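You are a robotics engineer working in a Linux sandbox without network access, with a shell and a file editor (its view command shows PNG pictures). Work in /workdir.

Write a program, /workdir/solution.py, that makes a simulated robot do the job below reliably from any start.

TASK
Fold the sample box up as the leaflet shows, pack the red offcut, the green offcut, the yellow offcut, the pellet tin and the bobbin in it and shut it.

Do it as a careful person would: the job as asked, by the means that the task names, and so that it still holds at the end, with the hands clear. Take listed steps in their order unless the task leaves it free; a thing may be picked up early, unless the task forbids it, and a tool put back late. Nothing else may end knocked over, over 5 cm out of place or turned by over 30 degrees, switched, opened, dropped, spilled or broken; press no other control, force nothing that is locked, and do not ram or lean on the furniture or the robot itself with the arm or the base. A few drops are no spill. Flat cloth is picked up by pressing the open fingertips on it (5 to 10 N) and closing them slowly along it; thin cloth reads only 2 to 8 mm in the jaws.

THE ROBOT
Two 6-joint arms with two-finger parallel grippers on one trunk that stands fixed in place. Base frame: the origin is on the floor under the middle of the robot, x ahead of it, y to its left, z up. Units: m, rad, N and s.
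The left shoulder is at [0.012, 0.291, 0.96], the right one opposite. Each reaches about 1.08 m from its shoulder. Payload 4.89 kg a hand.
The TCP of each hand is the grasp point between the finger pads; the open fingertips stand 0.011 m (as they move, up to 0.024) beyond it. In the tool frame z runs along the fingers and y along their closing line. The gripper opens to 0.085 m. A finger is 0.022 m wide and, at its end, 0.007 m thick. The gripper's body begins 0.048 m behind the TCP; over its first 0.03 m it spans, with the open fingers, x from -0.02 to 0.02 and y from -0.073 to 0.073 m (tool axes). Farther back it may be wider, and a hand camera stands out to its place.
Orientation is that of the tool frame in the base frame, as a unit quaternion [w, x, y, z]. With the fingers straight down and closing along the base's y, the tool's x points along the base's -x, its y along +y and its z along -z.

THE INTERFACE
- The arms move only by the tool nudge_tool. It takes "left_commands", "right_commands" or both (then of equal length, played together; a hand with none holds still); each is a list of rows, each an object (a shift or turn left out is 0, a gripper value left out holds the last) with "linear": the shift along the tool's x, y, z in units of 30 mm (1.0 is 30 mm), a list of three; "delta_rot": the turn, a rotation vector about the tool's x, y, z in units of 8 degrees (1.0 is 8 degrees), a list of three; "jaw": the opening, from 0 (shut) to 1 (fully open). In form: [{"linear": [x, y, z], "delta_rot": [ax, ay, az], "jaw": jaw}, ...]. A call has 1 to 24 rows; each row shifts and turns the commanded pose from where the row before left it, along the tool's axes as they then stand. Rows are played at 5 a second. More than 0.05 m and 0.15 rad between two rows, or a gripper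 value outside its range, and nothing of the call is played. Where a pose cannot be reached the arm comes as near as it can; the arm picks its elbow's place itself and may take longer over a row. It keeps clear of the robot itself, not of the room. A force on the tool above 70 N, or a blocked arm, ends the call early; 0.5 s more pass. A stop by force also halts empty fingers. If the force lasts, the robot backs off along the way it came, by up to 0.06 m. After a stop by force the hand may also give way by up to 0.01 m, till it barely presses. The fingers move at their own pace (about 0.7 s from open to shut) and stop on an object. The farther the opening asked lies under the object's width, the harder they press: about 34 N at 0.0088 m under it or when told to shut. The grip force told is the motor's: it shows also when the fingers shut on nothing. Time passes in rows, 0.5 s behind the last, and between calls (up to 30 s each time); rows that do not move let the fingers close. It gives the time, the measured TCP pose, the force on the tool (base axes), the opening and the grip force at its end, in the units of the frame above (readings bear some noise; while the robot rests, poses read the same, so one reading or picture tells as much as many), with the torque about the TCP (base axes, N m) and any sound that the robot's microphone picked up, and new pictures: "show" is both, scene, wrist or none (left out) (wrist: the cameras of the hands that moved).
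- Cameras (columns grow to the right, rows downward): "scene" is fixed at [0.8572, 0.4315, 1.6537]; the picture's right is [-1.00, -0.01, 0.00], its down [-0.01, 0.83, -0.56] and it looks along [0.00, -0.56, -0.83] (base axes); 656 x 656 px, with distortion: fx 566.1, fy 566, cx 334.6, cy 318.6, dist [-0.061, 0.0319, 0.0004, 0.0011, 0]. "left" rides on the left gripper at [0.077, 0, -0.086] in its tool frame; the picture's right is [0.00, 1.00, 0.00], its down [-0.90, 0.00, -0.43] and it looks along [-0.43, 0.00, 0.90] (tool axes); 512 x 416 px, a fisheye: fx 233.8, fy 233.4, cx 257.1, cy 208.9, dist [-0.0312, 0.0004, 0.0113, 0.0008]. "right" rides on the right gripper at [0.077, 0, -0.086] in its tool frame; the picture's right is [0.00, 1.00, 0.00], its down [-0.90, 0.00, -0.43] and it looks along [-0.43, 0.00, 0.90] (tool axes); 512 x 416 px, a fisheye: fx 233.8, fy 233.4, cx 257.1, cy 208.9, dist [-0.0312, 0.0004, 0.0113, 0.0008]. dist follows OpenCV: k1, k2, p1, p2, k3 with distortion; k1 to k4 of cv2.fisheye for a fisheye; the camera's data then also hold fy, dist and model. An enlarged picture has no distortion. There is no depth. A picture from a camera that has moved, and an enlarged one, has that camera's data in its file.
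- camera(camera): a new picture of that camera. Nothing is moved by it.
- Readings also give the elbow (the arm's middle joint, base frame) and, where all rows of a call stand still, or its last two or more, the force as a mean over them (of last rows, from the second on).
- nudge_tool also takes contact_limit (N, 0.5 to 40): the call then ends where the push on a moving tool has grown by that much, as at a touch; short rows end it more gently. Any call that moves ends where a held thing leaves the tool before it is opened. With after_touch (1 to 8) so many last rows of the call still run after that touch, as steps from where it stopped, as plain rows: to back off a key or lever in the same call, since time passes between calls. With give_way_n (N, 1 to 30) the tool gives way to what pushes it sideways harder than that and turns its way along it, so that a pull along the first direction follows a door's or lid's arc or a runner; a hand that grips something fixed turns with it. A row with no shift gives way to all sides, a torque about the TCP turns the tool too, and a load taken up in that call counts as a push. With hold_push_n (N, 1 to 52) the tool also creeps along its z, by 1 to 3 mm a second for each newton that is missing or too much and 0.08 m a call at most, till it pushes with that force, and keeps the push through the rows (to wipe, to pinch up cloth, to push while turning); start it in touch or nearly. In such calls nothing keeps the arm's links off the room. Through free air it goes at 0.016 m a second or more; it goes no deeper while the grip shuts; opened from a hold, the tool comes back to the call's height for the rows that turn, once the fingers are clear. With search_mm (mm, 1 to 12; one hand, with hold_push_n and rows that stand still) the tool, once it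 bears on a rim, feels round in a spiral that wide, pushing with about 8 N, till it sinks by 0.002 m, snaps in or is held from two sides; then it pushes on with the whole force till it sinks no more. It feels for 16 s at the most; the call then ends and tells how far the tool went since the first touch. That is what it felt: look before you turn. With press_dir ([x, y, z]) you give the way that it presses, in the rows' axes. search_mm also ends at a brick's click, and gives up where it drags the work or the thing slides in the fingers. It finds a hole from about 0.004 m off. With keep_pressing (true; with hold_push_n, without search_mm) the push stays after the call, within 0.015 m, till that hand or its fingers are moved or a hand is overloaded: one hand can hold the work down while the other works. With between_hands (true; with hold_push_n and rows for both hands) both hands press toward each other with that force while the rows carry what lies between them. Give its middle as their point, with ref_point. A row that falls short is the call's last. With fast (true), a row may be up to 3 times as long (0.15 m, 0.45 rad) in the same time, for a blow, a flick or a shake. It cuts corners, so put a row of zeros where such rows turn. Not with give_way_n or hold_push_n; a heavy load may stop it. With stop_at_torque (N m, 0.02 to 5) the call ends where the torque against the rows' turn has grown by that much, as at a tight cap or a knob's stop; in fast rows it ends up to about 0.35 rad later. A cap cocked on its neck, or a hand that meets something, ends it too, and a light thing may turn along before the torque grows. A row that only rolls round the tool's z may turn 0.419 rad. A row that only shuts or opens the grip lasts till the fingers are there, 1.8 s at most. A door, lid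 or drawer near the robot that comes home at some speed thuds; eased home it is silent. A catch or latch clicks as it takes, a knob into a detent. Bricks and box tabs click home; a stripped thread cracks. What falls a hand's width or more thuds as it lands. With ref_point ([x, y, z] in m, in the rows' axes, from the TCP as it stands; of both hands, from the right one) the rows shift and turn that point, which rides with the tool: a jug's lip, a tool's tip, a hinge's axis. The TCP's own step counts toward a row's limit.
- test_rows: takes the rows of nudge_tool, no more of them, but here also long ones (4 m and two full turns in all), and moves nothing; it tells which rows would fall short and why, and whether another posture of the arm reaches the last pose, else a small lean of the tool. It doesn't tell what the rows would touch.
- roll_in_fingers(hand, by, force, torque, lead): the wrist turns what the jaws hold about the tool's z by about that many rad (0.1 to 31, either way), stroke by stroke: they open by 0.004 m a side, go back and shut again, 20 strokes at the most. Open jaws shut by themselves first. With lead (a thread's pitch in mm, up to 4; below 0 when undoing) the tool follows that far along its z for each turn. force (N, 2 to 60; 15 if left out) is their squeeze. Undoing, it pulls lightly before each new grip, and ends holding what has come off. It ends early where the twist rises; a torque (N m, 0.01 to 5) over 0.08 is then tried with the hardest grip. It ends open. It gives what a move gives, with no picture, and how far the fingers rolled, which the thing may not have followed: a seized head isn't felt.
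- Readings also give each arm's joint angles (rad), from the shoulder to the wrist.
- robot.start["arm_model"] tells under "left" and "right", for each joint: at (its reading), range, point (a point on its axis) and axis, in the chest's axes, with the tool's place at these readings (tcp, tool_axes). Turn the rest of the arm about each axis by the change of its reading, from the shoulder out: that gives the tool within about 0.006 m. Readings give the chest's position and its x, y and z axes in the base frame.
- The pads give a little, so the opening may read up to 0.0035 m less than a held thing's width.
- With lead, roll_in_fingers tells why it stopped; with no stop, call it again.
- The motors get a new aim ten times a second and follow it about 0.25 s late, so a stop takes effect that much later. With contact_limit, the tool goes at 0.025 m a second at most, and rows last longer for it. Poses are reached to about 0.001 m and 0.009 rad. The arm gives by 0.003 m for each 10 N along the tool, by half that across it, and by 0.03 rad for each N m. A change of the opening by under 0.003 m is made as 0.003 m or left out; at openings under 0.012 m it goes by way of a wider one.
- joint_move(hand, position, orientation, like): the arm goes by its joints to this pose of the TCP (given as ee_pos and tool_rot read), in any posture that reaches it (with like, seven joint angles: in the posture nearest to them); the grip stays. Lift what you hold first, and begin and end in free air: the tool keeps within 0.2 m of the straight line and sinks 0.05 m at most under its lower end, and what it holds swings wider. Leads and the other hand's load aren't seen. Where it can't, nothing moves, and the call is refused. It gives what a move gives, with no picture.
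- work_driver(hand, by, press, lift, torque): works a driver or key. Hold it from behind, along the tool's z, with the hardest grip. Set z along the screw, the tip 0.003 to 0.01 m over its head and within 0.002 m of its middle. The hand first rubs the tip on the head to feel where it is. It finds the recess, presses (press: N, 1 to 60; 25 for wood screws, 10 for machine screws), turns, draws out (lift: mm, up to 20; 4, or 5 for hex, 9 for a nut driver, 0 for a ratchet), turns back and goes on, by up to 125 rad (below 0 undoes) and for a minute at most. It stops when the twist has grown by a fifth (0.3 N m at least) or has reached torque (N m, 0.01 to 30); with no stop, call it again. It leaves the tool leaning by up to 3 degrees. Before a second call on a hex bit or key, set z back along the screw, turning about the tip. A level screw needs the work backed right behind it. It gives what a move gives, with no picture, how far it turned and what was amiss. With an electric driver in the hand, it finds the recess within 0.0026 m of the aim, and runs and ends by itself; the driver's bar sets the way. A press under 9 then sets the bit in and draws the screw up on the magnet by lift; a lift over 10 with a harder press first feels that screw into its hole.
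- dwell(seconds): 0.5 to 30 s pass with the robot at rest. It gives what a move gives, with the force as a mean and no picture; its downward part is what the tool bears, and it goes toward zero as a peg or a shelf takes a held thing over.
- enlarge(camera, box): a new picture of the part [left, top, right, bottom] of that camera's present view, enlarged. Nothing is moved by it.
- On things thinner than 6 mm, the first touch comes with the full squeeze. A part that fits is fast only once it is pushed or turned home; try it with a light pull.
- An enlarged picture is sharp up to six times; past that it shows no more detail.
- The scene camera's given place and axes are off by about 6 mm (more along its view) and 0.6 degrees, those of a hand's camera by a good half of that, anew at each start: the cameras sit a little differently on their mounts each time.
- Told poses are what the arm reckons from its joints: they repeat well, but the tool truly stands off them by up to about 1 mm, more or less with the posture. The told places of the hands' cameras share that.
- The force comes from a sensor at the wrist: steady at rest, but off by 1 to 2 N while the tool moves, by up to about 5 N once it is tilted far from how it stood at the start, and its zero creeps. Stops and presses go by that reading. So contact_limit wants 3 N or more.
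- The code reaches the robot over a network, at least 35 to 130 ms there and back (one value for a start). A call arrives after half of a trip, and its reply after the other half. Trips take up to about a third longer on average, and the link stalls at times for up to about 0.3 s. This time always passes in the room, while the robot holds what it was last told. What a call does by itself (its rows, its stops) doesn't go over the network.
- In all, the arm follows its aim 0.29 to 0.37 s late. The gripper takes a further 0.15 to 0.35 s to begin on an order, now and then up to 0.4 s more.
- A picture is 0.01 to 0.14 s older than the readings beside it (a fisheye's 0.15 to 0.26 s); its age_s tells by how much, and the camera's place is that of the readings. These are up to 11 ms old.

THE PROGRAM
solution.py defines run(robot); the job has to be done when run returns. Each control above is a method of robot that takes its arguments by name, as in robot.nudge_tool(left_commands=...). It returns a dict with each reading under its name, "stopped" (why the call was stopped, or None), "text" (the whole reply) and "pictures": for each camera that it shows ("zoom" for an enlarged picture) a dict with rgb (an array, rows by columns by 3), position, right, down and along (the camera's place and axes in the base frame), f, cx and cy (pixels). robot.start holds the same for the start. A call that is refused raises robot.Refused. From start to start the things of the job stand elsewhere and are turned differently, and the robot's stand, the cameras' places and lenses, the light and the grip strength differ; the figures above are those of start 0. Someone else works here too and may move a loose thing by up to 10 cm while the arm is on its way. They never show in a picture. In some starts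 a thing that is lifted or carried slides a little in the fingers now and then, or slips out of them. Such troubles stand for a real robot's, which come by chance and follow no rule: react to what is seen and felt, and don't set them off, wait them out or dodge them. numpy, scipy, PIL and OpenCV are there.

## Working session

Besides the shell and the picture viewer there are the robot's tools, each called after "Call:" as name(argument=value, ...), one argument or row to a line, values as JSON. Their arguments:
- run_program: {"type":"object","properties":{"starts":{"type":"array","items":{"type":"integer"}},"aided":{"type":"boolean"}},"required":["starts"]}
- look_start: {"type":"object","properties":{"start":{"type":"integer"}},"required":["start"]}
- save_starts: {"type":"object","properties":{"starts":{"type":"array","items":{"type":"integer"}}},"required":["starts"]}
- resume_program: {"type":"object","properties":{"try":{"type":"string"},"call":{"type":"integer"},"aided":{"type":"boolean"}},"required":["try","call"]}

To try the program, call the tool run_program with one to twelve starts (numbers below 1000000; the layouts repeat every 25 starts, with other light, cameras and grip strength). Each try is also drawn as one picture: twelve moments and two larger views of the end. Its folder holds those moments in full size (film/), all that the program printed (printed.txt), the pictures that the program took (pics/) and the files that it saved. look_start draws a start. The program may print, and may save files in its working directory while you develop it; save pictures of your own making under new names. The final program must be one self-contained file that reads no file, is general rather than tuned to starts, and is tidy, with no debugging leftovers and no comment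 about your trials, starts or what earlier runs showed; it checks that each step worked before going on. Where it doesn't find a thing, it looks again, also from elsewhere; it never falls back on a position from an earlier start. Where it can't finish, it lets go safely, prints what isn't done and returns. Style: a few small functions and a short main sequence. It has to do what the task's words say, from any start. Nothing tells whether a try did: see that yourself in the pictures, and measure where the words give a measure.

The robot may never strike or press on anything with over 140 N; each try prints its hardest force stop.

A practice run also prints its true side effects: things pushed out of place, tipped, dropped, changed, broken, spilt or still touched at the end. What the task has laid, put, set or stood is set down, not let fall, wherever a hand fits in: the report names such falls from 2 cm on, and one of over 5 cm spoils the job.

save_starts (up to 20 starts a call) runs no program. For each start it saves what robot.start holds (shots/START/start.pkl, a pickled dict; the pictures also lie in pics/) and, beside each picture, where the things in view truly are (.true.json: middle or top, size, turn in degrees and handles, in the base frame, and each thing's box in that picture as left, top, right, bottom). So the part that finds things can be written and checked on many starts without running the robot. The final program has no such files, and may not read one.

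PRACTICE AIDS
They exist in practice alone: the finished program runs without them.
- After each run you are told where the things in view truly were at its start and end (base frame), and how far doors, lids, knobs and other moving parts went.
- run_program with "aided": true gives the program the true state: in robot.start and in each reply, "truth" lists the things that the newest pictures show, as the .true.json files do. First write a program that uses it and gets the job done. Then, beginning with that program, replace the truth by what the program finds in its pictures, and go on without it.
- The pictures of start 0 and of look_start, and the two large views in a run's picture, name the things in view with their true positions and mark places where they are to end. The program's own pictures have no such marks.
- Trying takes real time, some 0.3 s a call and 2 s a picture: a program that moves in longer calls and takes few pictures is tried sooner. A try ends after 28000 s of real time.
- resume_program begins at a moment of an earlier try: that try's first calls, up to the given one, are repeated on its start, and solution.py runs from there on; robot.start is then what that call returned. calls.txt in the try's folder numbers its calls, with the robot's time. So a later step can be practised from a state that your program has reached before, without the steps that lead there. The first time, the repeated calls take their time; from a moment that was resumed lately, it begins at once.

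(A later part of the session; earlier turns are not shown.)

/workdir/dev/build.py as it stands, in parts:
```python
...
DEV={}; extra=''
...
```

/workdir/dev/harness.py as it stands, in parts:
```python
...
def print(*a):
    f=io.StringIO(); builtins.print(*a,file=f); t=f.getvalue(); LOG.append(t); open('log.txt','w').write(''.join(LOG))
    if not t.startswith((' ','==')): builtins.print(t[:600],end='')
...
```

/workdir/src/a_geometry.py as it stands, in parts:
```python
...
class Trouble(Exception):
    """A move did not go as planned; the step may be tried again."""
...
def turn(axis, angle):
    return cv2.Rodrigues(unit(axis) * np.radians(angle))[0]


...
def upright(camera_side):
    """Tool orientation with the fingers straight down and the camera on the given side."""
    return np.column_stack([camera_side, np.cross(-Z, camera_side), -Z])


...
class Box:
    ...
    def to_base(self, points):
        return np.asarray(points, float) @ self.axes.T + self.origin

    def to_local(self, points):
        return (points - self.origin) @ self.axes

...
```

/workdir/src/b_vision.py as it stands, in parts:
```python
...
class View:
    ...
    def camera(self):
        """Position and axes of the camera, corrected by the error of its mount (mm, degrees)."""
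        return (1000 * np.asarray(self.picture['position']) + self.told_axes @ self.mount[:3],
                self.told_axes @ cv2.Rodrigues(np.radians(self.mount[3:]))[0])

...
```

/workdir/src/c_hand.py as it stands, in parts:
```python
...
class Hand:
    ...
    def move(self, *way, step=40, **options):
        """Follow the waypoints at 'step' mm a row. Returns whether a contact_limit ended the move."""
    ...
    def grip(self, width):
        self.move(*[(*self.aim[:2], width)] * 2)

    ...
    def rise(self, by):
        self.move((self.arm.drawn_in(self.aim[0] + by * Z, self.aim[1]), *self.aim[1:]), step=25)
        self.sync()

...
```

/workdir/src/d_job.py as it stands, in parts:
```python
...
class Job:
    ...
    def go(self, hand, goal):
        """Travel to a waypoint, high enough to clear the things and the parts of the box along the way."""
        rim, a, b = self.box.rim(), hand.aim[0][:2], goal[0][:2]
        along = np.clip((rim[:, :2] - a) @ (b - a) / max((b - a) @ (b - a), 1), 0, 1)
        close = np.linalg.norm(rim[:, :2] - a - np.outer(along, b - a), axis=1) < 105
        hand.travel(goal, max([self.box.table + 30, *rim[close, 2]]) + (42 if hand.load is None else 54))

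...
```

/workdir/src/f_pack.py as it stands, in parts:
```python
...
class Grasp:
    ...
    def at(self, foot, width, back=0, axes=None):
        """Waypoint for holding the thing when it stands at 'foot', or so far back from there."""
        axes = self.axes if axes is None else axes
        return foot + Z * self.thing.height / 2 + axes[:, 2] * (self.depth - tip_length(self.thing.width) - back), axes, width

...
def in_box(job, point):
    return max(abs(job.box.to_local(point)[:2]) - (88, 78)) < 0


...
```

```bash
cd /workdir && cat src/c_hand.py src/d_job.py
```

```text
# ---------------------------------------------------------------- moving

class Arm:
    """Kinematics of one arm, to tell beforehand whether a pose can be reached."""

    def __init__(self, start, name):
        model, joints = start['arm_model'][name], [0, 1, 3, 4, 5, 6]
        chest, chest_axes = np.array(start['chest position']), np.array(start['chest axes'])
        self.limits = np.array(model['range'])[joints] - np.array(model['at'])[joints, None] + (0.12, -0.12)
        self.points = 1000 * (np.array(model['point'])[joints] @ chest_axes + chest)
        self.axes = np.array(model['axis'])[joints] @ chest_axes
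        self.tcp = read_pose(start, name)

    def reaches(self, position, axes):
        angles = np.zeros(6)
        for _ in range(40):
            fold, shift, points, spins = np.eye(3), np.zeros(3), [], []
            for angle, point, axis in zip(angles, self.points, self.axes):
                points.append(fold @ point + shift)
                spins.append(fold @ axis)
                joint = cv2.Rodrigues(axis * angle)[0]
                fold, shift = fold @ joint, shift + fold @ (point - joint @ point)
            tcp = fold @ self.tcp[0] + shift
            miss = np.r_[position - tcp, 300 * cv2.Rodrigues(axes @ (fold @ self.tcp[1]).T)[0].ravel()]
            if np.linalg.norm(miss) < 0.5:
                return True
            jacobian = np.vstack([np.cross(spins, tcp - np.array(points)).T, 300 * np.array(spins).T])
            change = jacobian.T @ np.linalg.solve(jacobian @ jacobian.T + 200 * np.eye(6), miss)
            angles = np.clip(angles + change * min(1, 0.4 / abs(change).max()), *self.limits.T)
        return False

    def drawn_in(self, position, axes):
        """The position, brought toward the shoulder as far as is needed to reach it."""
        nearer = position + np.outer(range(0, 300, 15), self.inward(position))
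        return next((point for point in nearer if self.reaches(point, axes)), position)

    def inward(self, point):
        return unit((self.points[0] - point) * (1, 1, 0))

    def radius(self, points):
        return np.linalg.norm((points - self.points[0])[..., :2], axis=-1)


def read_pose(reply, name):
    w, x, y, z = reply[f'{name}_tool_rot']
    return 1000 * np.array(reply[f'{name}_ee_pos']), Rotation.from_quat([x, y, z, w]).as_matrix()


def wrist_yaw(axes):
    """How far the hand is turned from having its camera toward the robot."""
    return np.degrees(np.arctan2(-axes[1, 0], -axes[0, 0]))


class Hand:
    """One hand. A waypoint is (TCP position, tool axes, opening); 'end' is the end of the box that it works at."""

    def __init__(self, robot, name, end):
        self.robot, self.name, self.end, self.partner = robot, name, end, None
        self.reply, self.arm = robot.start, Arm(robot.start, name)
        self.aim = (*self.pose(), OPEN)
        self.mount, self.tint, self.last_view = np.zeros(6), None, None
        self.pinning, self.load, self.clicks = None, None, 0

    def pose(self):
        return read_pose(self.reply, self.name)

    def opening(self):
        return 1000 * self.reply[f'{self.name}_grip_width']

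    def force(self):
        return np.array(self.reply[f'{self.name}_ft_force'])

    def tip(self):
        position, axes = self.pose()
        return position + axes[:, 2] * tip_length(self.opening())

    def stands_at(self, goal, within):
        position, axes = self.pose()
        return max(np.linalg.norm(goal[0] - position), 100 * np.linalg.norm(turn_between(axes, goal[1]))) < within

    def sync(self):
        """Reckon the next move from where the hand truly is."""
        self.aim = (*self.pose(), self.aim[2])

    def rows(self, way, step):
        """The way cut into rows, each with the waypoint that it leads to and that waypoint's place in the way."""
        position, axes, _ = self.aim
        for index, (goal, goal_axes, width) in enumerate(way):
            swing = turn_between(axes, goal_axes)
            count = max(1, int(np.ceil(max(np.linalg.norm(goal - position) / step, np.linalg.norm(swing) / 0.14) - 1e-6)))
            shift = (goal - position) / count
            for _ in range(count):
                row = {'linear': (shift @ axes / 30).tolist(), 'delta_rot': (np.degrees(swing) / count / 8).tolist(),
                       'jaw': float(np.clip(width / OPEN, 0, 1))}
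                position, axes = position + shift, axes @ cv2.Rodrigues(swing / count)[0]
                yield row, (position, axes, width), index

    def move(self, *way, step=40, **options):
        """Follow the waypoints at 'step' mm a row. Returns whether a contact_limit ended the move."""
        plan, self.last_view, self.pinning = list(self.rows(way, step)), None, None
        for first in range(0, len(plan), 24):
            part = plan[first:first + 24]
            self.reply = self.partner.reply = self.robot.nudge_tool(**{f'{self.name}_commands': [p[0] for p in part]}, **options)
            self.clicks += sum(line.count('click') for line in self.reply['text'].splitlines() if 'heard' in line)
            self.aim, stopped = part[-1][1], self.reply['stopped']
            if stopped:
                row = re.search(r'row (\d+)', stopped)
                _, self.aim, index = part[min(int(row[1]), len(part)) - 1 if row else -1]
                self.sync()
                self.partner.sync()
                if 'contact_limit' in options and 'changed by' in stopped:
                    return True
                if 'left the tool' in stopped and self.load is None:
                    return self.move(*way[index:], step=step, **options)
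                raise Trouble(f'{self.name} hand {stopped}')
            if 'short by' in self.reply['text'] and not self.stands_at(self.aim, 4):
                self.sync()
                raise Trouble(f'the {self.name} hand cannot reach its goal')
        return False

    def move_with_partner(self, pairs):
        """Move both hands at once, by one row for each pair of waypoints (this hand's, its partner's)."""
        hands = self, self.partner
        for first in range(0, len(pairs), 24):
            plans = [list(hand.rows(way, 48)) for hand, way in zip(hands, zip(*pairs[first:first + 24]))]
            reply = self.robot.nudge_tool(**{f'{h.name}_commands': [p[0] for p in plan] for h, plan in zip(hands, plans)})
            for hand, plan in zip(hands, plans):
                hand.reply, hand.aim, hand.last_view, hand.pinning = reply, plan[-1][1], None, None
            if reply['stopped']:
                raise Trouble(f"the hands {reply['stopped']}")

    def descend(self, goal, limit=8):
        """Go gently to a waypoint where nothing should be in the way."""
        if self.move(goal, step=5, contact_limit=limit):
            raise Trouble(f'the {self.name} hand met something on its way down')

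    def grip(self, width):
        self.move(*[(*self.aim[:2], width)] * 2)

    def press(self, force):
        """Press straight down, and go on pressing until this hand is moved again."""
        self.move(*[self.aim] * 3, hold_push_n=force, keep_pressing=True, press_dir=(-Z @ self.aim[1]).tolist())
        self.sync()

    def rise(self, by):
        self.move((self.arm.drawn_in(self.aim[0] + by * Z, self.aim[1]), *self.aim[1:]), step=25)
        self.sync()

    def travel(self, goal, height):
        """Go through free air, across at this height or above, and come to rest at the goal."""
        position, axes, width = self.aim
        if self.stands_at(goal, 2):
            return self.grip(goal[2]) if goal[2] != width else None
        start, end = (self.arm.drawn_in(vec(*p[:2], max(p[2], height)), a) for p, a, _ in (self.aim, goal))
        way = [(start, axes, width)] if start[2] > position[2] else []
        yaws = wrist_yaw(axes), wrist_yaw(goal[1])
        if abs(yaws[0] - yaws[1]) > 120:
            way.append(((start + end) / 2, turn(Z, np.mean(yaws)) @ upright(-X), goal[2]))
        if end[2] > goal[0][2]:
            way.append((end, *goal[1:]))
        for part in (way, []):
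            self.move(*part, goal, goal, step=40 if self.load is None else 25)
            self.sync()
            if self.stands_at(goal, 2.5):
                return
        if not self.stands_at(goal, 6):
            raise Trouble(f'the {self.name} hand does not get to its goal')

    def view(self, table):
        if self.last_view is None:
            self.last_view = View(self.robot.camera(camera=self.name)['pictures'][self.name], self.mount, self.tint, table)
        return self.last_view


# ---------------------------------------------------------------- the workplace

PLAN = Grid((0, 70), (500, 560), 4)


def distance_outside_blank():
    """For each place round the flat blank (box frame), its distance from the room that folding needs."""
    inside = np.zeros((len(PLAN.x), len(PLAN.y)), np.uint8)
    wrist_room = along_outline(vec((-80, 280, 0), (-40, 280, 0), (-40, 405, 0), (-80, 405, 0)), 50)[0]
    for outline in [panel.rim for panel in PANELS.values()] + [wrist_room]:
        cv2.fillPoly(inside, [np.round(PLAN.index(outline)[:, ::-1]).astype(np.int32)], 1)
    return cv2.distanceTransform(1 - inside, cv2.DIST_L2, 5) * PLAN.cell


OUTSIDE = distance_outside_blank()


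def gap_to(box, points):
    return PLAN.lookup(OUTSIDE, box.to_local(points))


class Job:
    """The two hands, and what is known of the box, the things and the table."""

    def __init__(self, robot):
        self.left, self.right = Hand(robot, 'left', BACK), Hand(robot, 'right', FRONT)
        self.hands = self.right.partner, self.left.partner = self.left, self.right
        self.box, self.things = Box((780, 0, 0), 740), things_to_pack()
        self.firm = set()       # creases that can no longer move
        self.edge = None        # x of the table's near edge
        self.free = None        # for each cell of BENCH, the distance to anything that is not bare table
        self.leaflet = None     # and the distance to the leaflet

    def go(self, hand, goal):
        """Travel to a waypoint, high enough to clear the things and the parts of the box along the way."""
        rim, a, b = self.box.rim(), hand.aim[0][:2], goal[0][:2]
        along = np.clip((rim[:, :2] - a) @ (b - a) / max((b - a) @ (b - a), 1), 0, 1)
        close = np.linalg.norm(rim[:, :2] - a - np.outer(along, b - a), axis=1) < 105
        hand.travel(goal, max([self.box.table + 30, *rim[close, 2]]) + (42 if hand.load is None else 54))

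    def hover(self, hand, point, camera_side):
        """Bring the open hand to a point in the air (box frame), or as near to it as the arm gets."""
        position, axes, _ = self.box.aim(point, upright(camera_side), OPEN)
        self.go(hand, (hand.arm.drawn_in(position, axes), axes, OPEN))

    def release(self, hand):
        if hand.pinning is not None:
            hand.rise(90)

    def stand_aside(self, hand):
        self.release(hand)
        if self.box.to_local(hand.aim[0])[1] * hand.end < 290:
            self.hover(hand, (-60, 310 * hand.end, 200), hand.end * Y)

    def recognise(self, view, creases=(), yaws=range(-40, 41, 4)):
        """Update the box from a picture; 'creases' may have been folded since. Returns whether it was seen well."""
        loose = [name for name, angle in self.box.angles.items() if (angle or name in creases) and name not in self.firm]
        box = self.box
        for lost in (False, False, True, False):
            pose = search_box(view, self.box, self.box.pose[2] + np.array(yaws)).pose if lost else box.pose
            box = scan_angles(view, self.box.changed(pose), creases) if creases else self.box.changed(pose)
            box, count, share = fit_box([view], box, dict.fromkeys(loose, 5))
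            if count >= 60 and share > 0.4 and view.misfit(box) < 0.012:
                self.box = box.changed(angles={name: 0.0 for name in creases if box.angles[name] < 5})
                return True
        return False

    def look_from(self, hand, creases, camera_side, viewpoints):
        """Measure the box with this hand's camera, from the next viewpoint if it does not show well."""
        for viewpoint in viewpoints:
            self.hover(hand, viewpoint, camera_side)
            if self.recognise(hand.view(self.box.table), creases):
                return
        raise Trouble('the box is not seen well')

    def look(self, hand, *creases, y=None):
        y = 70 * hand.end if y is None else y
        self.look_from(hand, creases, hand.end * Y, [(-10, y, 160), (-60, y, 230), (-120, y, 320)])

    def survey_views(self):
        """Pictures of the whole bench, from one pair of viewpoints after another."""
        for x, y, lean in ((680, 270, 10), (740, 380, 20), (620, 170, 0)):
            for hand in sorted(self.hands, key=lambda h: h.aim[0][1] * h.end):
                self.release(hand)
                self.go(hand, (vec(x, y * hand.end, 1090), turn(Y, -lean) @ upright(-X), OPEN))
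            yield [hand.view(self.box.table) for hand in self.hands]

    def survey(self, wanted):
        """Find the wanted things and the bare table."""
        missing, bare = list(wanted), 0
        for views in self.survey_views():
            bare = np.maximum(bare, np.max([view.from_above('table', BENCH, self.box.table) for view in views], axis=0))
            for thing in list(missing):
                score, foot, yaw = max((find_thing(view, thing, BENCH, self.box.table) for view in views), key=lambda f: f[0])
                if score > SEEN:
                    thing.foot, thing.yaw = foot, yaw
                    missing.remove(thing)
            if not missing:
                bare = cv2.medianBlur((bare > 0.5).astype(np.uint8), 3)
                self.edge = BENCH.x[np.argmax(bare.mean(1) > 0.25)]
                self.free = cv2.distanceTransform(bare, cv2.DIST_L2, 5) * BENCH.cell
                covered = (1 - bare) * (BENCH.x[:, None] > self.edge + 100) * (gap_to(self.box, BENCH.points(0)) > 10)
                large = cv2.morphologyEx(covered.astype(np.uint8), cv2.MORPH_OPEN, np.ones((21, 21)))
                self.leaflet = cv2.distanceTransform(1 - large, cv2.DIST_L2, 5) * BENCH.cell
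                return
        raise Unfinished(f'the {missing[0].name} is not found')

    def find_blank(self):
        for views in self.survey_views():
            if any(self.recognise(view, yaws=range(-180, 180, 5)) for view in views):
                for hand, view in zip(self.hands, views):
                    hand.tint = view.tint
                return
        raise Unfinished('the box is not found')

    def feel_table(self):
        """Take the table's height from a touch on the floor of the blank."""
        hand = min(self.hands, key=lambda h: h.arm.radius(self.box.origin))
        self.hover(hand, (-40, 20 * hand.end, 120), -X)
        self.recognise(hand.view(self.box.table))
        self.go(hand, self.box.aim((-40, 20 * hand.end, 25), upright(-X)))
        if not hand.move(self.box.aim((-40, 20 * hand.end, -25), upright(-X)), step=4, contact_limit=6):
            raise Trouble('the table is not felt')
        self.box = Box(self.box.pose, hand.tip()[2] - CARD, self.box.angles)
        hand.rise(60)

    def calibrate(self):
        """Find how each camera sits on its hand, from pictures of the flat blank taken from three sides."""
        views = []
        for hand in sorted(self.hands, key=lambda h: h.aim[0][2]):
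            self.stand_aside(hand.partner)
            for camera_side, height in ((-hand.end * Y, 120), (-X, 240), (hand.end * Y, 160)):
                self.hover(hand, (-30, 50, height), camera_side)
                views.append(hand.view(self.box.table))
        box, count, share = fit_box(views, self.box, {}, [hand.mount for hand in self.hands])
        if count < 300 or share < 0.8 or max(view.misfit(box) for view in views) > 0.02:
            for hand in self.hands:
                hand.mount[:] = 0
            self.find_blank()
            raise Trouble('the pictures of the blank do not agree')
        self.box = box

    def stretch(self, box, hand):
        """How far past easy reach the folding goes if this hand raises the sides."""
        spots = [(hand, 123, 25 * hand.end), (self.right, 89, -42), (self.left, 89, 42), (self.left, 111, 240)]
        return max(h.arm.radius(box.to_base((x, y, 0))) for h, x, y in spots) - REACH

    def side_hand(self):
        return min(self.hands, key=lambda hand: self.stretch(self.box, hand))

    def in_the_way(self, goal):
        """The things that the blank would brush on its way to this pose, or that would hinder the folding there."""
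        path = [(self.box.changed(self.box.pose + (goal.pose - self.box.pose) * t), gap)
                for t, gap in zip(np.linspace(0.125, 1, 8), (2, 5, 9, 13, 16, 18, 21, 26))]
        return [thing for thing in self.things
                if any(gap_to(box, thing.spine()).min() < thing.width / 2 + gap for box, gap in path)]

    def awkwardness(self, box):
        """Zero for a pose within easy reach, square to the robot and well on the table."""
        overhang = self.edge - box.to_base([(-92, -82, 0), (-92, 283, 0)])[:, 0].min()
        return (8 * max(min(self.stretch(box, hand) for hand in self.hands), 0) + 3 * max(overhang + 10, 0)
                + 10 * max(abs(box.pose[2]) - 10, 0))

    def work_pose(self):
        poses = [self.box.changed(pose) for pose in product(range(690, 790, 10), range(-130, 131, 10), range(-10, 11, 5))]
        return min(poses + [self.box], key=lambda box: self.awkwardness(box) + 100 * len(self.in_the_way(box))
                   + 0.2 * np.linalg.norm((box.pose - self.box.pose) * (1, 1, 3))
                   + 0.5 * min(self.stretch(box, hand) for hand in self.hands))

    def on_blank(self, hand, goal, share, z):
        """Fingertips over this hand's end of the blank, a share of the way to the goal; far out, the hand leans back."""
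        y, ends = 235 if hand.end == BACK else -25, (self.box, goal)
        x = np.clip(self.edge + 25 - min(box.to_base(y * Y)[0] for box in ends), -45, 60)
        slope = np.clip((max(hand.arm.radius(box.to_base((x, y, 0))) for box in ends) - REACH) / 230, 0, 0.5)
        box = self.box.changed(self.box.pose + (goal.pose - self.box.pose) * share)
        lean = turn(np.cross(Z, hand.arm.inward(self.box.to_base((x, y, 0))) @ self.box.axes), np.degrees(slope))
        return box.aim((x, y, z + 12 * slope), lean @ upright(-X))

    def slide(self, goal):
        """Press one hand on the floor of the blank and the other on its lid, and draw it to the goal."""
        for _ in range(5):
            self.hover(self.left, (-45, 260, 200), -X)
            self.look(self.right, y=-40)
            distance = np.linalg.norm((goal.pose - self.box.pose) * (1, 1, 3))
            if distance < 13:
                return
            for hand in self.hands:
                self.go(hand, self.on_blank(hand, goal, 0, 14))
                if not hand.move(self.on_blank(hand, goal, 0, -5), step=3, contact_limit=4) or not hand.stands_at(
                        self.on_blank(hand, goal, 0, 2), 6):
                    raise Trouble('the blank is not felt where it should be')
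            end = 1.15 + 4 / distance   # the blank lags behind the fingers
            way = [(share, -3) for share in (0, *np.linspace(0, end, int(distance / 9) + 2), end)] + [(end, 25), (end, 60)]
            self.left.move_with_partner([[self.on_blank(hand, goal, *p) for hand in self.hands] for p in way])
            self.box = goal
        raise Trouble('the blank does not slide')

    def pin(self, hand, y, *creases, lean=35):
        """Hold the box down with this hand's shut fingers at (0, y), the hand leaning out of the other's way."""
        if hand.pinning == y and np.linalg.norm(self.box.to_local(hand.tip()) - (0, y, 3)) < 15:
            return
        self.stand_aside(hand.partner)
        self.release(hand)
        self.look(hand, *creases)
        axes = turn(X, -lean * hand.end) @ upright(-X)
        self.go(hand, self.box.aim((0, y, max(55, y - 45)), axes))
        hand.descend(self.box.aim((0, y, 14), axes), limit=14)
        hand.press(40)
        hand.pinning = y
        if abs(self.box.to_local(hand.tip())[2] - 7) > 6:
            raise Trouble('the box is not pinned')

    def recover(self):
        """Take both hands off the work: the working one first, then the one that holds the box down."""
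        for hand in sorted(self.hands, key=lambda h: h.pinning is not None):
            hand.sync()
            if hand.load is not None:
                put_back(self, hand)
            if hand.opening() > hand.aim[2] + 2:
                hand.grip(min(OPEN, hand.opening() + 30))
                position, axes, width = hand.aim
                hand.move((hand.arm.drawn_in(position - 35 * axes[:, 2], axes), axes, width), step=15)
            height = self.box.to_local(hand.tip())[2]
            if height < 120:
                hand.rise(130 - height)


def attempt(job, what, action, *arguments, tries=3):
    """Do one step; after trouble, clear the hands and begin it again from what is then seen."""
    for number in range(tries):
        try:
            if number:
                job.recover()
            return action(job, *arguments)
        except (Trouble, job.left.robot.Refused) as trouble:
            print(f'{what}: {trouble}')
    raise Unfinished(f'{what} did not succeed')


def get_ready(job):
    job.find_blank()
    job.feel_table()
    job.calibrate()


def make_room(job):
    """Bring the blank to where both hands can work on it, and put aside what lies in the way."""
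    job.recover()
    job.survey(job.things)
    goal = job.box if job.box.angles['back wall'] else job.work_pose()
    for thing in job.in_the_way(goal):
        put_aside(job, thing, goal)
    job.slide(goal)
    for thing in job.things:
        if job.box.to_local(thing.foot)[1] > 60:
            pass_to_front(job, thing)
```

```bash
cd /workdir && cat src/e_fold.py
```

```text
# ---------------------------------------------------------------- folding

class Crease:
    """Waypoints for folding a panel with one open finger: d is the distance out from the crease, z the height."""

    def __init__(self, box, name, along, camera_side, width=OPEN):
        self.box, self.out, self.width, self.level = box, PANELS[name].out, width, upright(camera_side)
        self.foot = PANELS[name].hinge * (1, 1, 0) + along * abs(PANELS[name].axis)
        self.outer = np.sign(self.level[:, 1] @ self.out)

    def at(self, d, z, lean=4, width=None, finger=1):
        """The tip of the outer finger (or, with finger=-1, the inner one) at (d, z); the hand leans outward."""
        width = self.width if width is None else width
        axes = turn(np.cross(Z, self.out), lean) @ self.level
        return self.box.aim(self.foot + d * self.out + z * Z, axes, width, finger * self.outer * width / 2)

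    def arc(self, radius, angle, lean=4, centre=0):
        d, z = radius * cos_sin(angle)
        return self.at(centre + d, CARD / 2 + z, lean)


def pry(job, hand, crease, length, centre=0):
    """Press a fingertip against the edge of a flat panel and carry it up, so that it stays ajar."""
    job.go(hand, crease.at(centre + length + 8, 40))
    hand.descend(crease.at(centre + length + 8, 7))
    for _ in range(3):
        unloaded = hand.force()
        hand.move(*[crease.at(centre + length + d, -2.5) for d in (8, 1, -7)],
                  *[crease.arc(length - 7, angle, centre=centre) for angle in range(0, 51, 5)], step=5)
        push = (hand.force() - unloaded) @ job.box.axes @ crease.out
        hand.move(crease.arc(length, 42, centre=centre), crease.arc(length + 6, 30, centre=centre),
                  crease.at(centre + length + 6, 3), step=10)
        if push > 3:
            return
    raise Trouble('the edge slips off the finger')


def fold(job, hand, name, least, action, y=None):
    """Fold one panel, unless it stands already, and see that it has stayed up by at least so much."""
    job.look(hand, name, y=y)
    if job.box.angles[name] < least:
        expected = action()
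        job.box = job.box.changed(angles=expected)
        job.look(hand, name, y=y)
    if job.box.angles[name] < least:
        raise Trouble(f'the {name} stands at only {job.box.angles[name]:.0f} degrees')


def raise_side(job, hand, sx):
    """Card springs back, so the side is bent in as far as it goes."""
    def action():
        crease = Crease(job.box, side(sx), 25 * hand.end, hand.end * Y)
        pry(job, hand, crease, 49.2)
        hand.move(*[crease.at(*p) for p in ((45, 4), (41, 9), (34, 14), (19, 22), (4, 29), (-10, 33))],
                  crease.arc(37, 115), step=12)
        hand.move(*[crease.arc(37, angle) for angle in range(118, 155, 3)], contact_limit=9)
        hand.move(*[(hand.aim[0] - 2 * Z - 2 * job.box.axes @ crease.out, *hand.aim[1:])] * 16)
        hand.move(crease.at(-5, 33), crease.at(22, 33), crease.at(22, 75), step=12)
        return {side(sx): 79}

    job.pin(hand.partner, -38 * hand.end)
    fold(job, hand, side(sx), 66, action)


def turn_ear(job, hand, sx):
    """Sweep an ear round with shut fingers, then pinch it toward its side wall so that it stays square."""
    def finger(x, y, width, z=24):
        return job.box.aim((sx * (x + width / 2), hand.end * y, z), upright(hand.end * Y), width)

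    def action():
        job.go(hand, finger(128, 116, 0, 62))
        hand.descend(finger(128, 116, 0, 15))
        hand.move(*[finger(x, y, 0, 15) for x, y in ((103, 116), (83, 118), (67, 112), (57, 99))], step=10)
        hand.move(*[finger(x, 99, width) for x, width in ((57, 14), (56, 28), (54, 42), (52, 56), (52, 56), (52, 56))],
                  *[finger(*p) for p in ((52, 88, 56), (52, 70, 52), (56, 55, 42), (65, 45, 30))], step=8)
        pinch = [(69, 42, 23.5)] if hand.end == FRONT else [(76, 42, 18), (86, 42, 7), (89, 42, 0)]
        hand.move(*[finger(*p) for p in pinch + pinch[-1:] * 10], step=8)
        caught = hand.end == FRONT or hand.opening() > 6
        hand.move(*[finger(*p) for p in [(55, 42, 45)] * 2 + [(44, 42, 50), (43, 20, 50), (43, 20, 50), (58, 20, 50)]], step=8)
        hand.rise(56)
        return {ear(sx, hand.end): (88 if hand.end == FRONT else 97) * caught}

    job.pin(hand.partner, -38 * hand.end)
    fold(job, hand, ear(sx, hand.end), 70, action)


def raise_front_wall(job):
    """Pry up the far end of the front strip, get a finger under it and bend the wall upright."""
    hand = job.right

    def action():
        crease = Crease(job.box, 'front wall', 0, -X)
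        pry(job, hand, crease, 55, centre=48.5)
        hand.move(crease.arc(51, 1.5, centre=48.5),
                  *[crease.arc(48 - a / 8, a - 2, 4 + a / 6, centre=48.5) for a in range(8, 65, 8)],
                  crease.at(54, 30, 18), crease.at(58, 18, 32), crease.at(56, 6, 40), step=8)
        hand.move(crease.at(50, 6, 40), *[crease.arc(49, a, 40) for a in range(10, 51, 8)],
                  *[crease.arc(*p, 40) for p in ((47, 60), (43, 70), (38, 80))], *[crease.at(1, 30, 40)] * 14, step=6)
        hand.move(crease.at(30, 30, 30), crease.at(70, 45, 10), crease.at(75, 110, 0), step=15)
        return {'front wall': 44, 'wall top': 20, 'inner wall': 3}

    job.pin(job.left, 50)
    fold(job, hand, 'front wall', 30, action, y=-110)


def square_sides(job):
    """Rock both sides upright: the left fingertips press the ends of the back ears down and follow them inward."""
    def tips(z, width=OPEN):
        return job.box.aim((0, 74, z), upright(Y), width)

    job.stand_aside(job.right)
    job.release(job.left)
    job.look(job.left, 'front wall', 'wall top', 'inner wall')
    job.go(job.left, tips(66))
    if min(job.box.angles[side(sx)] for sx in (NEAR, FAR)) < 77:
        job.left.move(tips(40), tips(40), tips(56), step=3)
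    job.left.move(tips(50), tips(47, 80), tips(44, 75), tips(42, 71), tips(42, 71), step=3)
    job.left.press(9)
    job.left.pinning, clamped = 74, job.box.changed(angles={side(NEAR): 88, side(FAR): 88})
    job.box = clamped
    job.look(job.right, side(NEAR), side(FAR), y=-130)
    if min(job.box.angles[side(sx)] for sx in (NEAR, FAR)) < 84:
        raise Trouble('the sides do not stand upright')
    job.box = clamped


def pinch_front_wall(job):
    """Squeeze the foot of the inner wall against the front wall, which brings its tabs over their slots."""
    hand = job.right
    for _ in range(3):
        hand.move(*[job.box.aim((0, y, z), upright(-X), width) for y, z, width in (
            (-69, 4, 28), (-71, 4.5, 22), (-74, 5, 14), (-78, 6, 0), (-78, 6, 0), (-78, 6, 0), (-78, 6, 0))])
        if 7 < hand.opening() < 12:
            hand.grip(22)
            return hand.move(job.box.aim((0, -78, 64), upright(-X), 22), step=12)
    hand.grip(OPEN)
    job.box = job.box.changed(angles={'front wall': 50, 'wall top': 50, 'inner wall': 50})
    raise Trouble('the inner wall has not rolled in')


def roll_front_wall(job):
    """Roll the inner wall over the ears with one finger while the other backs the front wall."""
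    def inner(d, z, lean, width=None):
        return crease.at(d, z, lean, width or (3 - d) / cos_sin(lean)[0], finger=-1)

    square_sides(job)
    hand, crease = job.right, Crease(job.box, 'front wall', 0, -X)
    job.go(hand, inner(85, 110, 20, 60))
    hand.move(inner(80, 72, 35, 60))
    hand.move(*[inner(d, z, 35, 60) for d, z in ((57, 66), (38, 73), (20, 77), (0, 76))], inner(-18, 69, 35, 55),
              inner(-30, 61, 33, 48), step=6)
    hand.move(inner(-36, 52, 30), inner(-37, 43, 26), step=4)
    job.release(job.left)
    hand.move(*[inner(*p) for p in ((-34, 35, 22), (-30, 28, 15), (-25, 23, 9), (-27, 15, 5), (-29, 8, 0), (-29, 4, 0))], step=4)
    pinch_front_wall(job)
    job.box = job.box.changed(angles={'front wall': 90, 'wall top': 70, 'inner wall': 109})


def latch_front_wall(job):
    """Press the top of the rolled wall until its tabs click into the slots."""
    hand = job.right
    job.stand_aside(job.left)
    for x in (0, -45, 45):
        job.go(hand, job.box.aim((x, -76, 64), upright(-X)))
        hand.move(job.box.aim((x, -76, 28), upright(-X)), step=3, contact_limit=28)
        hand.move(job.box.aim((x, -76, 80), upright(-X)))
        if hand.clicks:
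            latched = {'front wall': 89.5, 'wall top': 94.5, 'inner wall': 84.7, side(NEAR): 90.8, side(FAR): 90.8,
                       ear(NEAR, FRONT): 90, ear(FAR, FRONT): 90}
            job.box = job.box.changed(angles=latched)
            job.firm.update(latched)
            return job.look(hand)
    job.look(hand)
    job.go(hand, job.box.aim((0, -72, 64), upright(-X), 40))
    hand.descend(job.box.aim((0, -72, 8), upright(-X), 40))
    pinch_front_wall(job)
    raise Trouble('the tabs have not clicked')


def raise_back_wall(job):
    """Take the lid by its flap and stand it upright with the back wall; let go, it stays ajar."""
    hand = job.left

    def on_flap(angle, width=0, back=0):
        swing, slant = turn(X, angle), turn(X, max(25, 40 - angle / 3))
        axes = slant @ turn(X, -90) @ turn(Y, -12) @ upright(-X)
        tip = PANELS['back wall'].hinge + swing @ (vec(-45, 202, 0) + 26 * slant @ Y - back * axes[:, 2])
        return (*job.box.aim(tip, swing @ axes)[:2], width)

    def action():
        angle = job.box.angles['back wall']
        if job.box.angles['flap'] < 10:
            pry(job, hand, Crease(job.box, 'flap', 0, -X), 41.7)
            job.box = job.box.changed(angles={'flap': 21})
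        job.go(hand, on_flap(angle, 40, 55))
        hand.descend(on_flap(angle, 40, 7))
        hand.move(*[on_flap(angle, 14, back) for back in (7, 7, 7, 3, 0)])
        hand.grip(0)
        if not 1.5 < hand.opening() < 6:
            raise Trouble('the flap is not in the fingers')
        hand.move(*[on_flap(a) for a in [*np.arange(angle, 97, 5), *[97] * 10]])
        hand.move(*[on_flap(a) for a in range(97, 38, -7)])
        hand.grip(40)
        hand.move(on_flap(41, 40, 55), step=20)
        return {'back wall': 38}

    job.pin(job.right, 14, 'back wall', lean=28)
    fold(job, hand, 'back wall', 30, action, y=220)


def crease_lid(job, name):
    """Bend a wing flat, so that it stays square, or the flap less far, so that it will press on the front wall.

    The lid is held on the table for this, and the empty box rocks up on its back edge."""
    hand, is_flap = job.left, name == 'flap'
    way = [(41, 3), (36, 7), (30, 11), (17, 18), (4, 25)]
    way += [(-6, 27)] if is_flap else [(-10, 28), (-20, 23), (-26, 16), (-29, 8), (-30, 2)]

    def action():
        place = (0, -X) if is_flap else (243, Y)
        if not is_flap:
            pry(job, hand, Crease(job.box, name, *place), 41.7)
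        crease = Crease(job.box, name, *place, width=45)
        job.go(hand, crease.at(52, 45))
        hand.descend(crease.at(50, 6))
        hand.move(crease.at(50, 3), *[crease.at(*p) for p in way + way[-1:] * 14], step=8)
        hand.move(*[crease.at(*p) for p in ([(22, 30), (22, 80)] if is_flap else [(-26, 16), (-12, 28), (10, 32), (10, 80)])],
                  step=12)
        return {name: 58 if is_flap else 98}

    job.pin(job.right, 175, 'floor')
    job.box = job.box.changed(angles={'floor': job.box.angles['back wall']})
    fold(job, hand, name, 48 if is_flap else 88, action, y=290)


def settle_box(job):
    """Press the floor back onto the table; the lid swings up again."""
    job.pin(job.right, 40, 'floor', lean=0)
    job.box = job.box.changed(angles={'floor': 0})
    job.release(job.right)
    job.look(job.right, 'floor')
    if job.box.angles['floor']:
        raise Trouble('the box does not rest on its floor')


def fold_step(job, what, action, *arguments):
    """If a step keeps failing, something may have been moved: make room again before the last tries."""
    try:
        attempt(job, what, action, *arguments, tries=2)
    except Unfinished:
        attempt(job, 'making room', make_room)
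        attempt(job, what, action, *arguments)


def fold_box(job):
    """Fold in the leaflet's order: sides, ears, front wall, back wall, wings and flap."""
    attempt(job, 'finding the box', get_ready)
    attempt(job, 'making room', make_room, tries=7)
    first = job.side_hand()
    for sx in (NEAR, FAR):
        fold_step(job, f'raising the {side(sx)}', raise_side, first, sx)
    for hand, sx in product((first, first.partner), (FAR, NEAR)):
        fold_step(job, f'turning in the {ear(sx, hand.end)}', turn_ear, hand, sx)
    fold_step(job, 'raising the front wall', raise_front_wall)
    fold_step(job, 'rolling in the front wall', roll_front_wall)
    fold_step(job, 'latching the front wall', latch_front_wall)
    fold_step(job, 'raising the back wall', raise_back_wall)
    for name in (wing(NEAR), wing(FAR), 'flap'):
        fold_step(job, f'folding the {name}', crease_lid, name)
    fold_step(job, 'settling the box', settle_box)
    job.firm.update([wing(NEAR), wing(FAR), ear(NEAR, BACK), ear(FAR, BACK)])
```

```bash
cd /workdir && cat src/f_pack.py src/g_shut.py src/h_main.py; cat dev/x91.py; cat dev/build.py
```

```text
# ---------------------------------------------------------------- packing

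class Grasp:
    """A way to hold a thing: the jaws close square to the heading, the hand leans along it and rolls round it."""

    def __init__(self, thing, heading, lean, roll, gap):
        self.thing, self.heading, self.lean, self.roll, self.opening = thing, heading, lean, roll, thing.width + gap
        self.axes = turn(Z, heading) @ turn(X, roll) @ turn(Y, -lean) @ upright(-X)
        spare = thing.height / 2 - 1.5 - abs(self.axes[2, :2]) @ (11, self.opening / 2 + 7)
        self.depth = min(7 if thing.lying else 4, spare / -self.axes[2, 2])

    def at(self, foot, width, back=0, axes=None):
        """Waypoint for holding the thing when it stands at 'foot', or so far back from there."""
        axes = self.axes if axes is None else axes
        return foot + Z * self.thing.height / 2 + axes[:, 2] * (self.depth - tip_length(self.thing.width) - back), axes, width

    def clearance(self, job, points, radii):
        """The least gap between the hand, taken as a few balls, and these balls, the table or the leaflet."""
        half, tip = self.opening / 2, tip_length(self.opening)
        balls = vec((0, 0, -90, 42), (0, 0, -150, 45), (77, 0, -86, 24), *[
            (x, sign * y, tip - z, radius) for sign in (-1, 1) for x, y, z, radius in (
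                (-7, half + 4, 5, 5), (7, half + 4, 5, 5), (0, half + 7, 28, 11), (0, half - 10, 38, 6),
                (0, half / 2 + 33, 64, 19))])
        middles = self.at(self.thing.foot, 0)[0] + balls[:, :3] @ self.axes.T
        gaps = np.minimum((np.linalg.norm(middles[:, None] - points, axis=2) - radii).min(1), BENCH.lookup(job.leaflet, middles))
        return min((gaps - balls[:, 3]).min(), middles[2, 2] - balls[2, 3] - job.box.table)


def choose_grasp(job, hand, thing):
    """The most upright grasp that the arm reaches and that keeps the hand clear of everything else."""
    others = [(point + Z * other.height / 2, other.width / 2) for other in job.things if other is not thing
              for point in other.spine()]
    points, radii = map(np.array, zip(*others, *[(point, 2) for point in job.box.rim()]))
    if thing.lying:
        turns = [(thing.yaw + half + skew, skew) for half in (0, 180) for skew in (0, -20, 20, -40, 40)]
    else:
        turns = [(job.box.pose[2] + heading, 0) for heading in range(0, 360, 15)]
    options = []
    for (heading, skew), lean, roll, gap in product(
            turns, range(-56, 57, 8), (0, -9, 9, -18, 18) if thing.lying else (0,), (20, 10)):
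        grasp = Grasp(thing, heading, lean, roll, gap + 0.8 * abs(skew))
        if grasp.depth > 1.5 and hand.arm.radius(thing.foot - 260 * grasp.axes[:, 2]) < REACH + 42:
            options.append((abs(lean) + 0.7 * abs(roll) + 2 * abs(skew) + 0.05 * abs(wrist_yaw(grasp.axes)) - 0.8 * gap
                            + 5 * max(10 - grasp.clearance(job, points, radii), 0), grasp))
    for _, grasp in sorted(options, key=lambda option: option[0]):
        if all(hand.arm.reaches(*grasp.at(thing.foot + 6 * X, 0, back)[:2]) for back in (0, 90)):
            return grasp
    raise Unfinished(f'the {thing.name} is out of reach')


def spines_of_others(job, thing):
    return np.vstack([other.spine() for other in job.things if other is not thing])


def carrier(job, thing):
    return min(job.hands, key=lambda hand: hand.arm.radius(thing.foot) + 60 * (hand is job.left))


def in_box(job, point):
    return max(abs(job.box.to_local(point)[:2]) - (88, 78)) < 0


def ground(job, thing):
    return job.box.table + CARD * in_box(job, thing.foot)


def locate(job, hand, thing):
    """Measure the thing from where the hand is. Returns whether it was seen."""
    score, foot, yaw = find_thing(hand.view(job.box.table), thing, Grid(thing.foot[:2], (150, 150), 2), ground(job, thing))
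    if score > SEEN:
        thing.foot, thing.yaw = foot, yaw
    return score > SEEN


def approach(job, thing, wanted):
    """Bring a hand over the thing, following it if it has been moved. Returns the hand and its grasp."""
    for _ in range(4):
        hand, expected = wanted or carrier(job, thing), thing.foot
        job.stand_aside(hand.partner)
        job.go(hand, choose_grasp(job, hand, thing).at(thing.foot, OPEN, back=90))
        if not locate(job, hand, thing):
            job.survey([thing])
        elif np.linalg.norm(thing.foot - expected) < 20:
            return hand, choose_grasp(job, hand, thing)
    raise Trouble(f'the {thing.name} is not where it was seen')


def lies_toppled(job, hand, thing):
    """Measure a fallen tin or bobbin from straight above, whichever way up it is. Returns whether it is on its side."""
    thing.colour = thing.top
    if locate(job, hand, thing):
        return False
    others = spines_of_others(job, thing)
    patches = [(foot, *posture) for foot, *posture in upset_patches(hand.view(job.box.table), thing, ground(job, thing))
               if foot[0] > job.edge and BENCH.lookup(job.leaflet, foot) > 0 and np.linalg.norm(others - foot, axis=1).min() > 20]
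    if not patches:
        return False
    thing.foot, thing.yaw, toppled = min(patches, key=lambda patch: np.linalg.norm(patch[0] - thing.foot))
    thing.colour = thing.underside
    return toppled


def tip_over(job, hand, thing):
    """Press the shut fingers on the rim of a toppled thing and draw it over, toward the end that has more room."""
    obstacles = np.vstack([job.box.rim(), spines_of_others(job, thing)])
    ahead = max((sign * turn(Z, thing.yaw) @ X for sign in (-1, 1)),
                key=lambda way: np.linalg.norm((obstacles - thing.foot - 37 * way)[:, :2], axis=1).min())
    axes = upright(np.cross(Z, ahead) * np.sign(ahead[1] or 1))
    rim = thing.foot + 12 * ahead + Z * (thing.width + tip_length(0))
    job.go(hand, (rim + 15 * Z, axes, 0))
    if not hand.move((rim - 8 * Z, axes, 0), step=2, contact_limit=4):
        raise Trouble(f'the {thing.name} is not felt')
    arm = thing.width * Z - 8 * ahead
    pivot = hand.aim[0] - arm
    hand.move(*[(pivot + turn(np.cross(Z, ahead), angle) @ arm * 0.98, axes, 0) for angle in range(0, 51, 4)])
    hand.rise(50)
    thing.foot = thing.foot + 37 * ahead


def set_upright(job, thing):
    """See how a tin or bobbin has fallen, first from high up, and bring it to stand on either face."""
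    for height in [300] + [150] * 6:
        hand, expected = carrier(job, thing), thing.foot
        job.stand_aside(hand.partner)
        job.hover(hand, job.box.to_local(expected) + (0, -77 * hand.end, height), hand.end * Y)
        toppled = lies_toppled(job, hand, thing)
        if height == 150 and np.linalg.norm(thing.foot - expected) < 15:
            if not toppled:
                break
            tip_over(job, hand, thing)
    thing.upset = False


def holds(hand, thing):
    return abs(hand.opening() - thing.width) < 4


def pick(job, thing, hand=None):
    if thing.upset and not thing.lying:
        set_upright(job, thing)
    hand, grasp = approach(job, thing, hand)
    job.go(hand, grasp.at(thing.foot, grasp.opening, back=50))
    hand.descend(grasp.at(thing.foot, grasp.opening))
    hand.grip(0)
    if not holds(hand, thing):
        hand.grip(max(grasp.opening, hand.opening() + 8))
        raise Trouble(f'the {thing.name} is not in the fingers')
    hand.load, thing.packed = grasp, False
    hand.move((hand.aim[0] + 25 * unit(Z - grasp.axes[:, 2]), *hand.aim[1:]), step=12)
    return hand


def set_down(job, hand, foot, axes):
    """Lower the held thing until it stands, let go and draw back."""
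    grasp, thing = hand.load, hand.load.thing
    job.go(hand, grasp.at(foot + 36 * Z, 0, axes=axes))
    if not holds(hand, thing):
        raise Trouble(f'the {thing.name} has slipped out')
    hand.move(grasp.at(foot - 2 * Z, 0, axes=axes), step=4, contact_limit=4)
    if hand.pose()[0][2] > grasp.at(foot + 12 * Z, 0, axes=axes)[0][2]:
        raise Trouble(f'the {thing.name} meets something on its way down')
    hand.load, thing.foot, thing.yaw = None, foot, wrist_yaw(axes)
    hand.grip(thing.width + 9)
    hand.move(grasp.at(foot + 30 * Z, thing.width + 9, back=20, axes=axes), step=15)


def put_back(job, hand):
    """Return a held thing to a free place; if it has been dropped, it will be looked for below the hand."""
    grasp, thing = hand.load, hand.load.thing
    if holds(hand, thing):
        return set_down(job, hand, free_spot(job, hand, thing, job.box), grasp.axes)
    hand.load, thing.upset, thing.foot = None, True, vec(*hand.tip()[:2], job.box.table)


def free_spot(job, hand, thing, goal):
    """The nearest place on the bare table that is in easy reach and clear of the box, also once that is at its goal."""
    spots, size = BENCH.points(job.box.table), 55 if thing.lying else 30
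    others = spines_of_others(job, thing)
    room = np.min([job.free + 10, gap_to(goal, spots) - 15, gap_to(job.box, spots),
                   np.linalg.norm(spots[:, :, None] - others, axis=3).min(2) - 25], axis=0)
    cost = (np.linalg.norm(spots - thing.foot, axis=2) + 50 * np.maximum(size + 20 - room, 0)
            + 20 * np.maximum(abs(hand.arm.radius(spots) - 700) - (REACH - 723), 0))
    return vec(*BENCH.peak(-cost)[1], job.box.table)


def put_aside(job, thing, goal, hand=None):
    hand = pick(job, thing, hand)
    set_down(job, hand, free_spot(job, hand, thing, goal), hand.load.axes)


def pass_to_front(job, thing):
    """Hand a thing on by way of the floor of the blank, so that later it need not be carried over the raised lid."""
    hand = pick(job, thing)
    set_down(job, hand, job.box.to_base((-30, -50, CARD)), hand.load.axes)
    put_aside(job, thing, job.box, job.right)


def well_packed(job, thing):
    """Whether the thing lies near its place, clear of the strips along the walls where wings and flap come down."""
    spine = job.box.to_local(thing.spine())[:, :2]
    inside = (spine.min(0) - thing.width / 2 > (-83, -63)).all() and (spine.max(0) + thing.width / 2 < (82, 72)).all()
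    return inside and np.linalg.norm(job.box.to_local(thing.foot) - thing.slot) < 12


def inspect(job, newest):
    """Measure the box from above, and see which things lie in their places."""
    job.stand_aside(job.left)
    job.look_from(job.right, (), -X, [(0, 0, 130), (-30, -30, 200), (-100, -30, 300)])
    for thing in job.things:
        if (thing.packed or thing is newest) and in_box(job, thing.foot):
            thing.packed = locate(job, job.right, thing) and well_packed(job, thing)


def pack(job, thing):
    """Set a thing in its place in the box. One that only a slanting hand reaches is first brought nearer."""
    inspect(job, None)
    hand = pick(job, thing)
    if abs(hand.load.lean) > 10:
        put_back(job, hand)
        hand = pick(job, thing)
    set_down(job, hand, job.box.to_base(thing.slot), job.box.axes @ turn(Y, -hand.load.lean) @ upright(-X))
    inspect(job, thing)
    if not thing.packed:
        thing.upset = True
        raise Trouble(f'the {thing.name} does not lie in its place')


def pack_things(job):
    for thing in job.things * 2:
        if not thing.packed:
            attempt(job, f'packing the {thing.name}', pack, thing, tries=6)
    for thing in job.things:
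        if not thing.packed:
            raise Unfinished(f'the {thing.name} does not stay in its place')


# ---------------------------------------------------------------- shutting

def lid_gap(job):
    """Measure from above by how many degrees the lid stands open."""
    job.stand_aside(job.right)
    job.look_from(job.left, ['back wall', 'lid'], -X, [(50, 20, 260), (20, -30, 300), (-30, 60, 340)])
    return 180 - job.box.angles['back wall'] - min(job.box.angles['lid'], 94)


def backing(job, slope, y=82, z=44):
    """The left fingers: one behind the top of the back wall, the other holding the lid at this slope."""
    return job.box.aim((0, y, z), turn(X, -slope - 5) @ upright(-X), OPEN, OPEN / 2)


def fronting(job, y, z, lean=12):
    """The shut right fingers, coming from the front, with their leading corner at (y, z)."""
    axes = turn(X, lean) @ upright(-Y)
    return job.box.aim(vec(0, y, z) + 11 * axes[:, 0], axes)


def swing_lid(job):
    """Push the lid over with one open finger until the other stands behind the back wall; the right hand is a stop."""
    def behind_lid(angle, out, off):
        tip = PANELS['back wall'].hinge + turn(X, angle) @ vec(0, 49 + out, -CARD / 2 - off)
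        return job.box.aim(tip, turn(X, -30) @ upright(-X), OPEN, -OPEN / 2 - 7)

    hand = job.left
    job.go(hand, behind_lid(32, 164, 29))
    job.go(job.right, fronting(job, -105, 40, 30))
    job.right.descend(fronting(job, -85, 24, 30))
    hand.move(*[behind_lid(a, 137, np.interp(a, (30, 60, 90), (10, 0, -3))) for a in range(32, 94, 4)],
              backing(job, 50, 125, 36), step=16)
    if hand.move(*[backing(job, slope) for slope in range(50, 24, -5)], step=5, contact_limit=16):
        raise Trouble('the lid jams')
    job.box = job.box.changed(angles={'back wall': 90, 'lid': 65})
    job.right.move(fronting(job, -135, 50, 30), step=25)


def tuck_flap(job):
    """Bend the flap in with the right fingers while the left ones lower the lid, until it is behind the front wall."""
    hand = job.right
    hand.move(*[job.box.aim((0, -125, 125), upright(-Y), OPEN)] * 3)
    if not job.recognise(hand.view(job.box.table)):
        raise Trouble('the box is not seen well')
    hand.move(*[fronting(job, -105, 120)] * 4)
    hand.move_with_partner([(fronting(job, y, z), backing(job, 25)) for y, z in (
        (-97, 114), (-90, 108), (-86, 104), (-83, 100), (-80, 96), (-76, 92), (-73, 89), (-69, 87), (-65, 86), (-65, 86))])
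    hand.move_with_partner([(fronting(job, np.interp(slope, (8, 14), (-70, -65)), np.interp(slope, (12, 25), (59, 86))),
                             backing(job, slope)) for slope in range(25, 7, -1)])
    hand.move(fronting(job, -82, 62), fronting(job, -120, 110), step=10)


def shut(job):
    lid_gap(job)
    swing_lid(job)
    tuck_flap(job)
    job.left.move(*[backing(job, slope, 80.5) for slope in range(8, -5, -1)], contact_limit=12)
    pressed = job.box.to_local(job.left.tip())[2]
    job.left.rise(100)
    job.box = job.box.changed(angles={'back wall': 89, 'lid': 91})
    if lid_gap(job) > 12 or pressed > 52.5:
        raise Trouble('the lid does not stay shut')


def shut_box(job):
    attempt(job, 'shutting the lid', shut)


# ---------------------------------------------------------------- the job

def run(robot):
    job = Job(robot)
    stages = {'folding the box': fold_box, 'packing the things': pack_things, 'shutting the box': shut_box}
    try:
        for name in list(stages):
            stages[name](job)
            del stages[name]
        print('The box is folded, packed and shut.')
    except Unfinished as reason:
        print(f'Stopped, as {reason}. Not done: {", ".join(stages)}.')
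    finally:
        with suppress(Unfinished):
            attempt(job, 'clearing the hands', Job.recover)
# practice drops: the jaws open over the given places (box frame), once each
_set_down=set_down
def set_down(job,hand,foot,axes):
    g=hand.load; todo=DEV['spots'].get(g.thing.name)
    if todo and in_box(job,foot):
        x,y=todo.pop(0)
        job.go(hand,g.at(job.box.to_base((x,y,84)),0,axes=axes)); hand.grip(70); hand.grip(70); hand.grip(0)
        T=[t for t in hand.robot.camera(camera=hand.name).get('truth') or [] if t['name']==g.thing.name]
        print('DROP',g.thing.name,x,y,'->',*[(job.box.to_local(1000*np.array(t['centre'])),t['tilt']) for t in T])
        raise Trouble('practice drop')
    return _set_down(job,hand,foot,axes)
_fu=upset_patches
def upset_patches(view,thing,ground):
    R=list(_fu(view,thing,ground)); P=JOB.left.robot
    T=[t for t in P.log[-1][2] or [] if t['name']==thing.name]
    print(f'  [{P.n}] upset',thing.name,*[f'{JOB.box.to_local(r[0])} {r[1]:.0f} {r[2]};' for r in R],*[f"true {JOB.box.to_local(1000*np.array(t['centre']))} {t['tilt']} {t['yaw']}" for t in T])
    return R
"""build.py final | build.py [key=value ...] [from=RUN:STEP] [extra=file]"""
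import sys,glob,pickle,zlib,base64
src=''.join(open(f).read() for f in sorted(glob.glob('/workdir/src/*.py')))
if sys.argv[1:]==['final']: open('/workdir/solution.py','w').write(src); print('final',src.count('\n'),'lines'); sys.exit()
DEV={}; extra=''
for a in sys.argv[1:]:
    k,v=a.split('=')
    if k=='from':
      DEV['state']=[]
      for w in v.split(','):
        r,sn,st=w.split(":"); d=glob.glob(f"/workdir/runs/{int(r):03d}_start{sn}")[0]; f=glob.glob(f'{d}/**/state{int(st):02d}.pkl',recursive=True)[0]
        raw=open(f,'rb').read(); DEV['state'].append((int(st),base64.b64encode(zlib.compress(raw)).decode()))
        S=pickle.load(open('/workdir/shots/0/start.pkl','rb')); DEV['start']={k:S[k] for k in('arm_model','chest position','chest axes')}
        print('resume',d.split('/')[-1],'call',pickle.loads(raw)['call'])
    elif k=='extra': extra=open('/workdir/dev/'+v).read()
    else: DEV[k]=eval(v)
open('/workdir/solution.py','w').write(src+'\n'+extra+f'\nDEV={DEV!r}\n'+open('/workdir/dev/harness.py').read())
compile(open('/workdir/solution.py').read(),'s','exec')
```

```bash
cd /workdir && cat > dev/x92.py <<'EOF'
# practice: the thing is let go on its side at the given places (box frame), once each
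_set_down=set_down
def set_down(job,hand,foot,axes):
    g=hand.load; todo=DEV['spots'].get(g.thing.name)
    if todo and in_box(job,foot):
        x,y,head,lean,z=todo.pop(0)
        A=job.box.axes@turn(Z,head)@turn(Y,-lean)@upright(-X)
        job.go(hand,g.at(job.box.to_base((x,y,130)),0,axes=A)); hand.move(g.at(job.box.to_base((x,y,z)),0,axes=A),step=10); hand.grip(70); hand.grip(70); hand.rise(90); hand.grip(0)
        T=[t for t in hand.robot.camera(camera=hand.name).get('truth') or [] if t['name']==g.thing.name]
        print('DROP',g.thing.name,x,y,'->',*[(job.box.to_local(1000*np.array(t['centre'])),t['tilt']) for t in T])
        raise Trouble('practice drop')
    return _set_down(job,hand,foot,axes)
_fu=upset_patches
def upset_patches(view,thing,ground):
    R=list(_fu(view,thing,ground)); P=JOB.left.robot
    T=[t for t in P.log[-1][2] or [] if t['name']==thing.name]
    print(f'  [{P.n}] upset',thing.name,*[f'{JOB.box.to_local(r[0])} {r[1]:.0f} {r[2]};' for r in R],*[f"true {JOB.box.to_local(1000*np.array(t['centre']))} {t['tilt']} {t['yaw']}" for t in T])
    return R
EOF
python3 dev/build.py extra=x92.py from=84:17:20 last=22 "spots={'bobbin':[(20,-190,0,66,22),(60,-140,40,66,22),(20,-170,60,66,22)]}"
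```

```text
resume 084_start17 call 326
```

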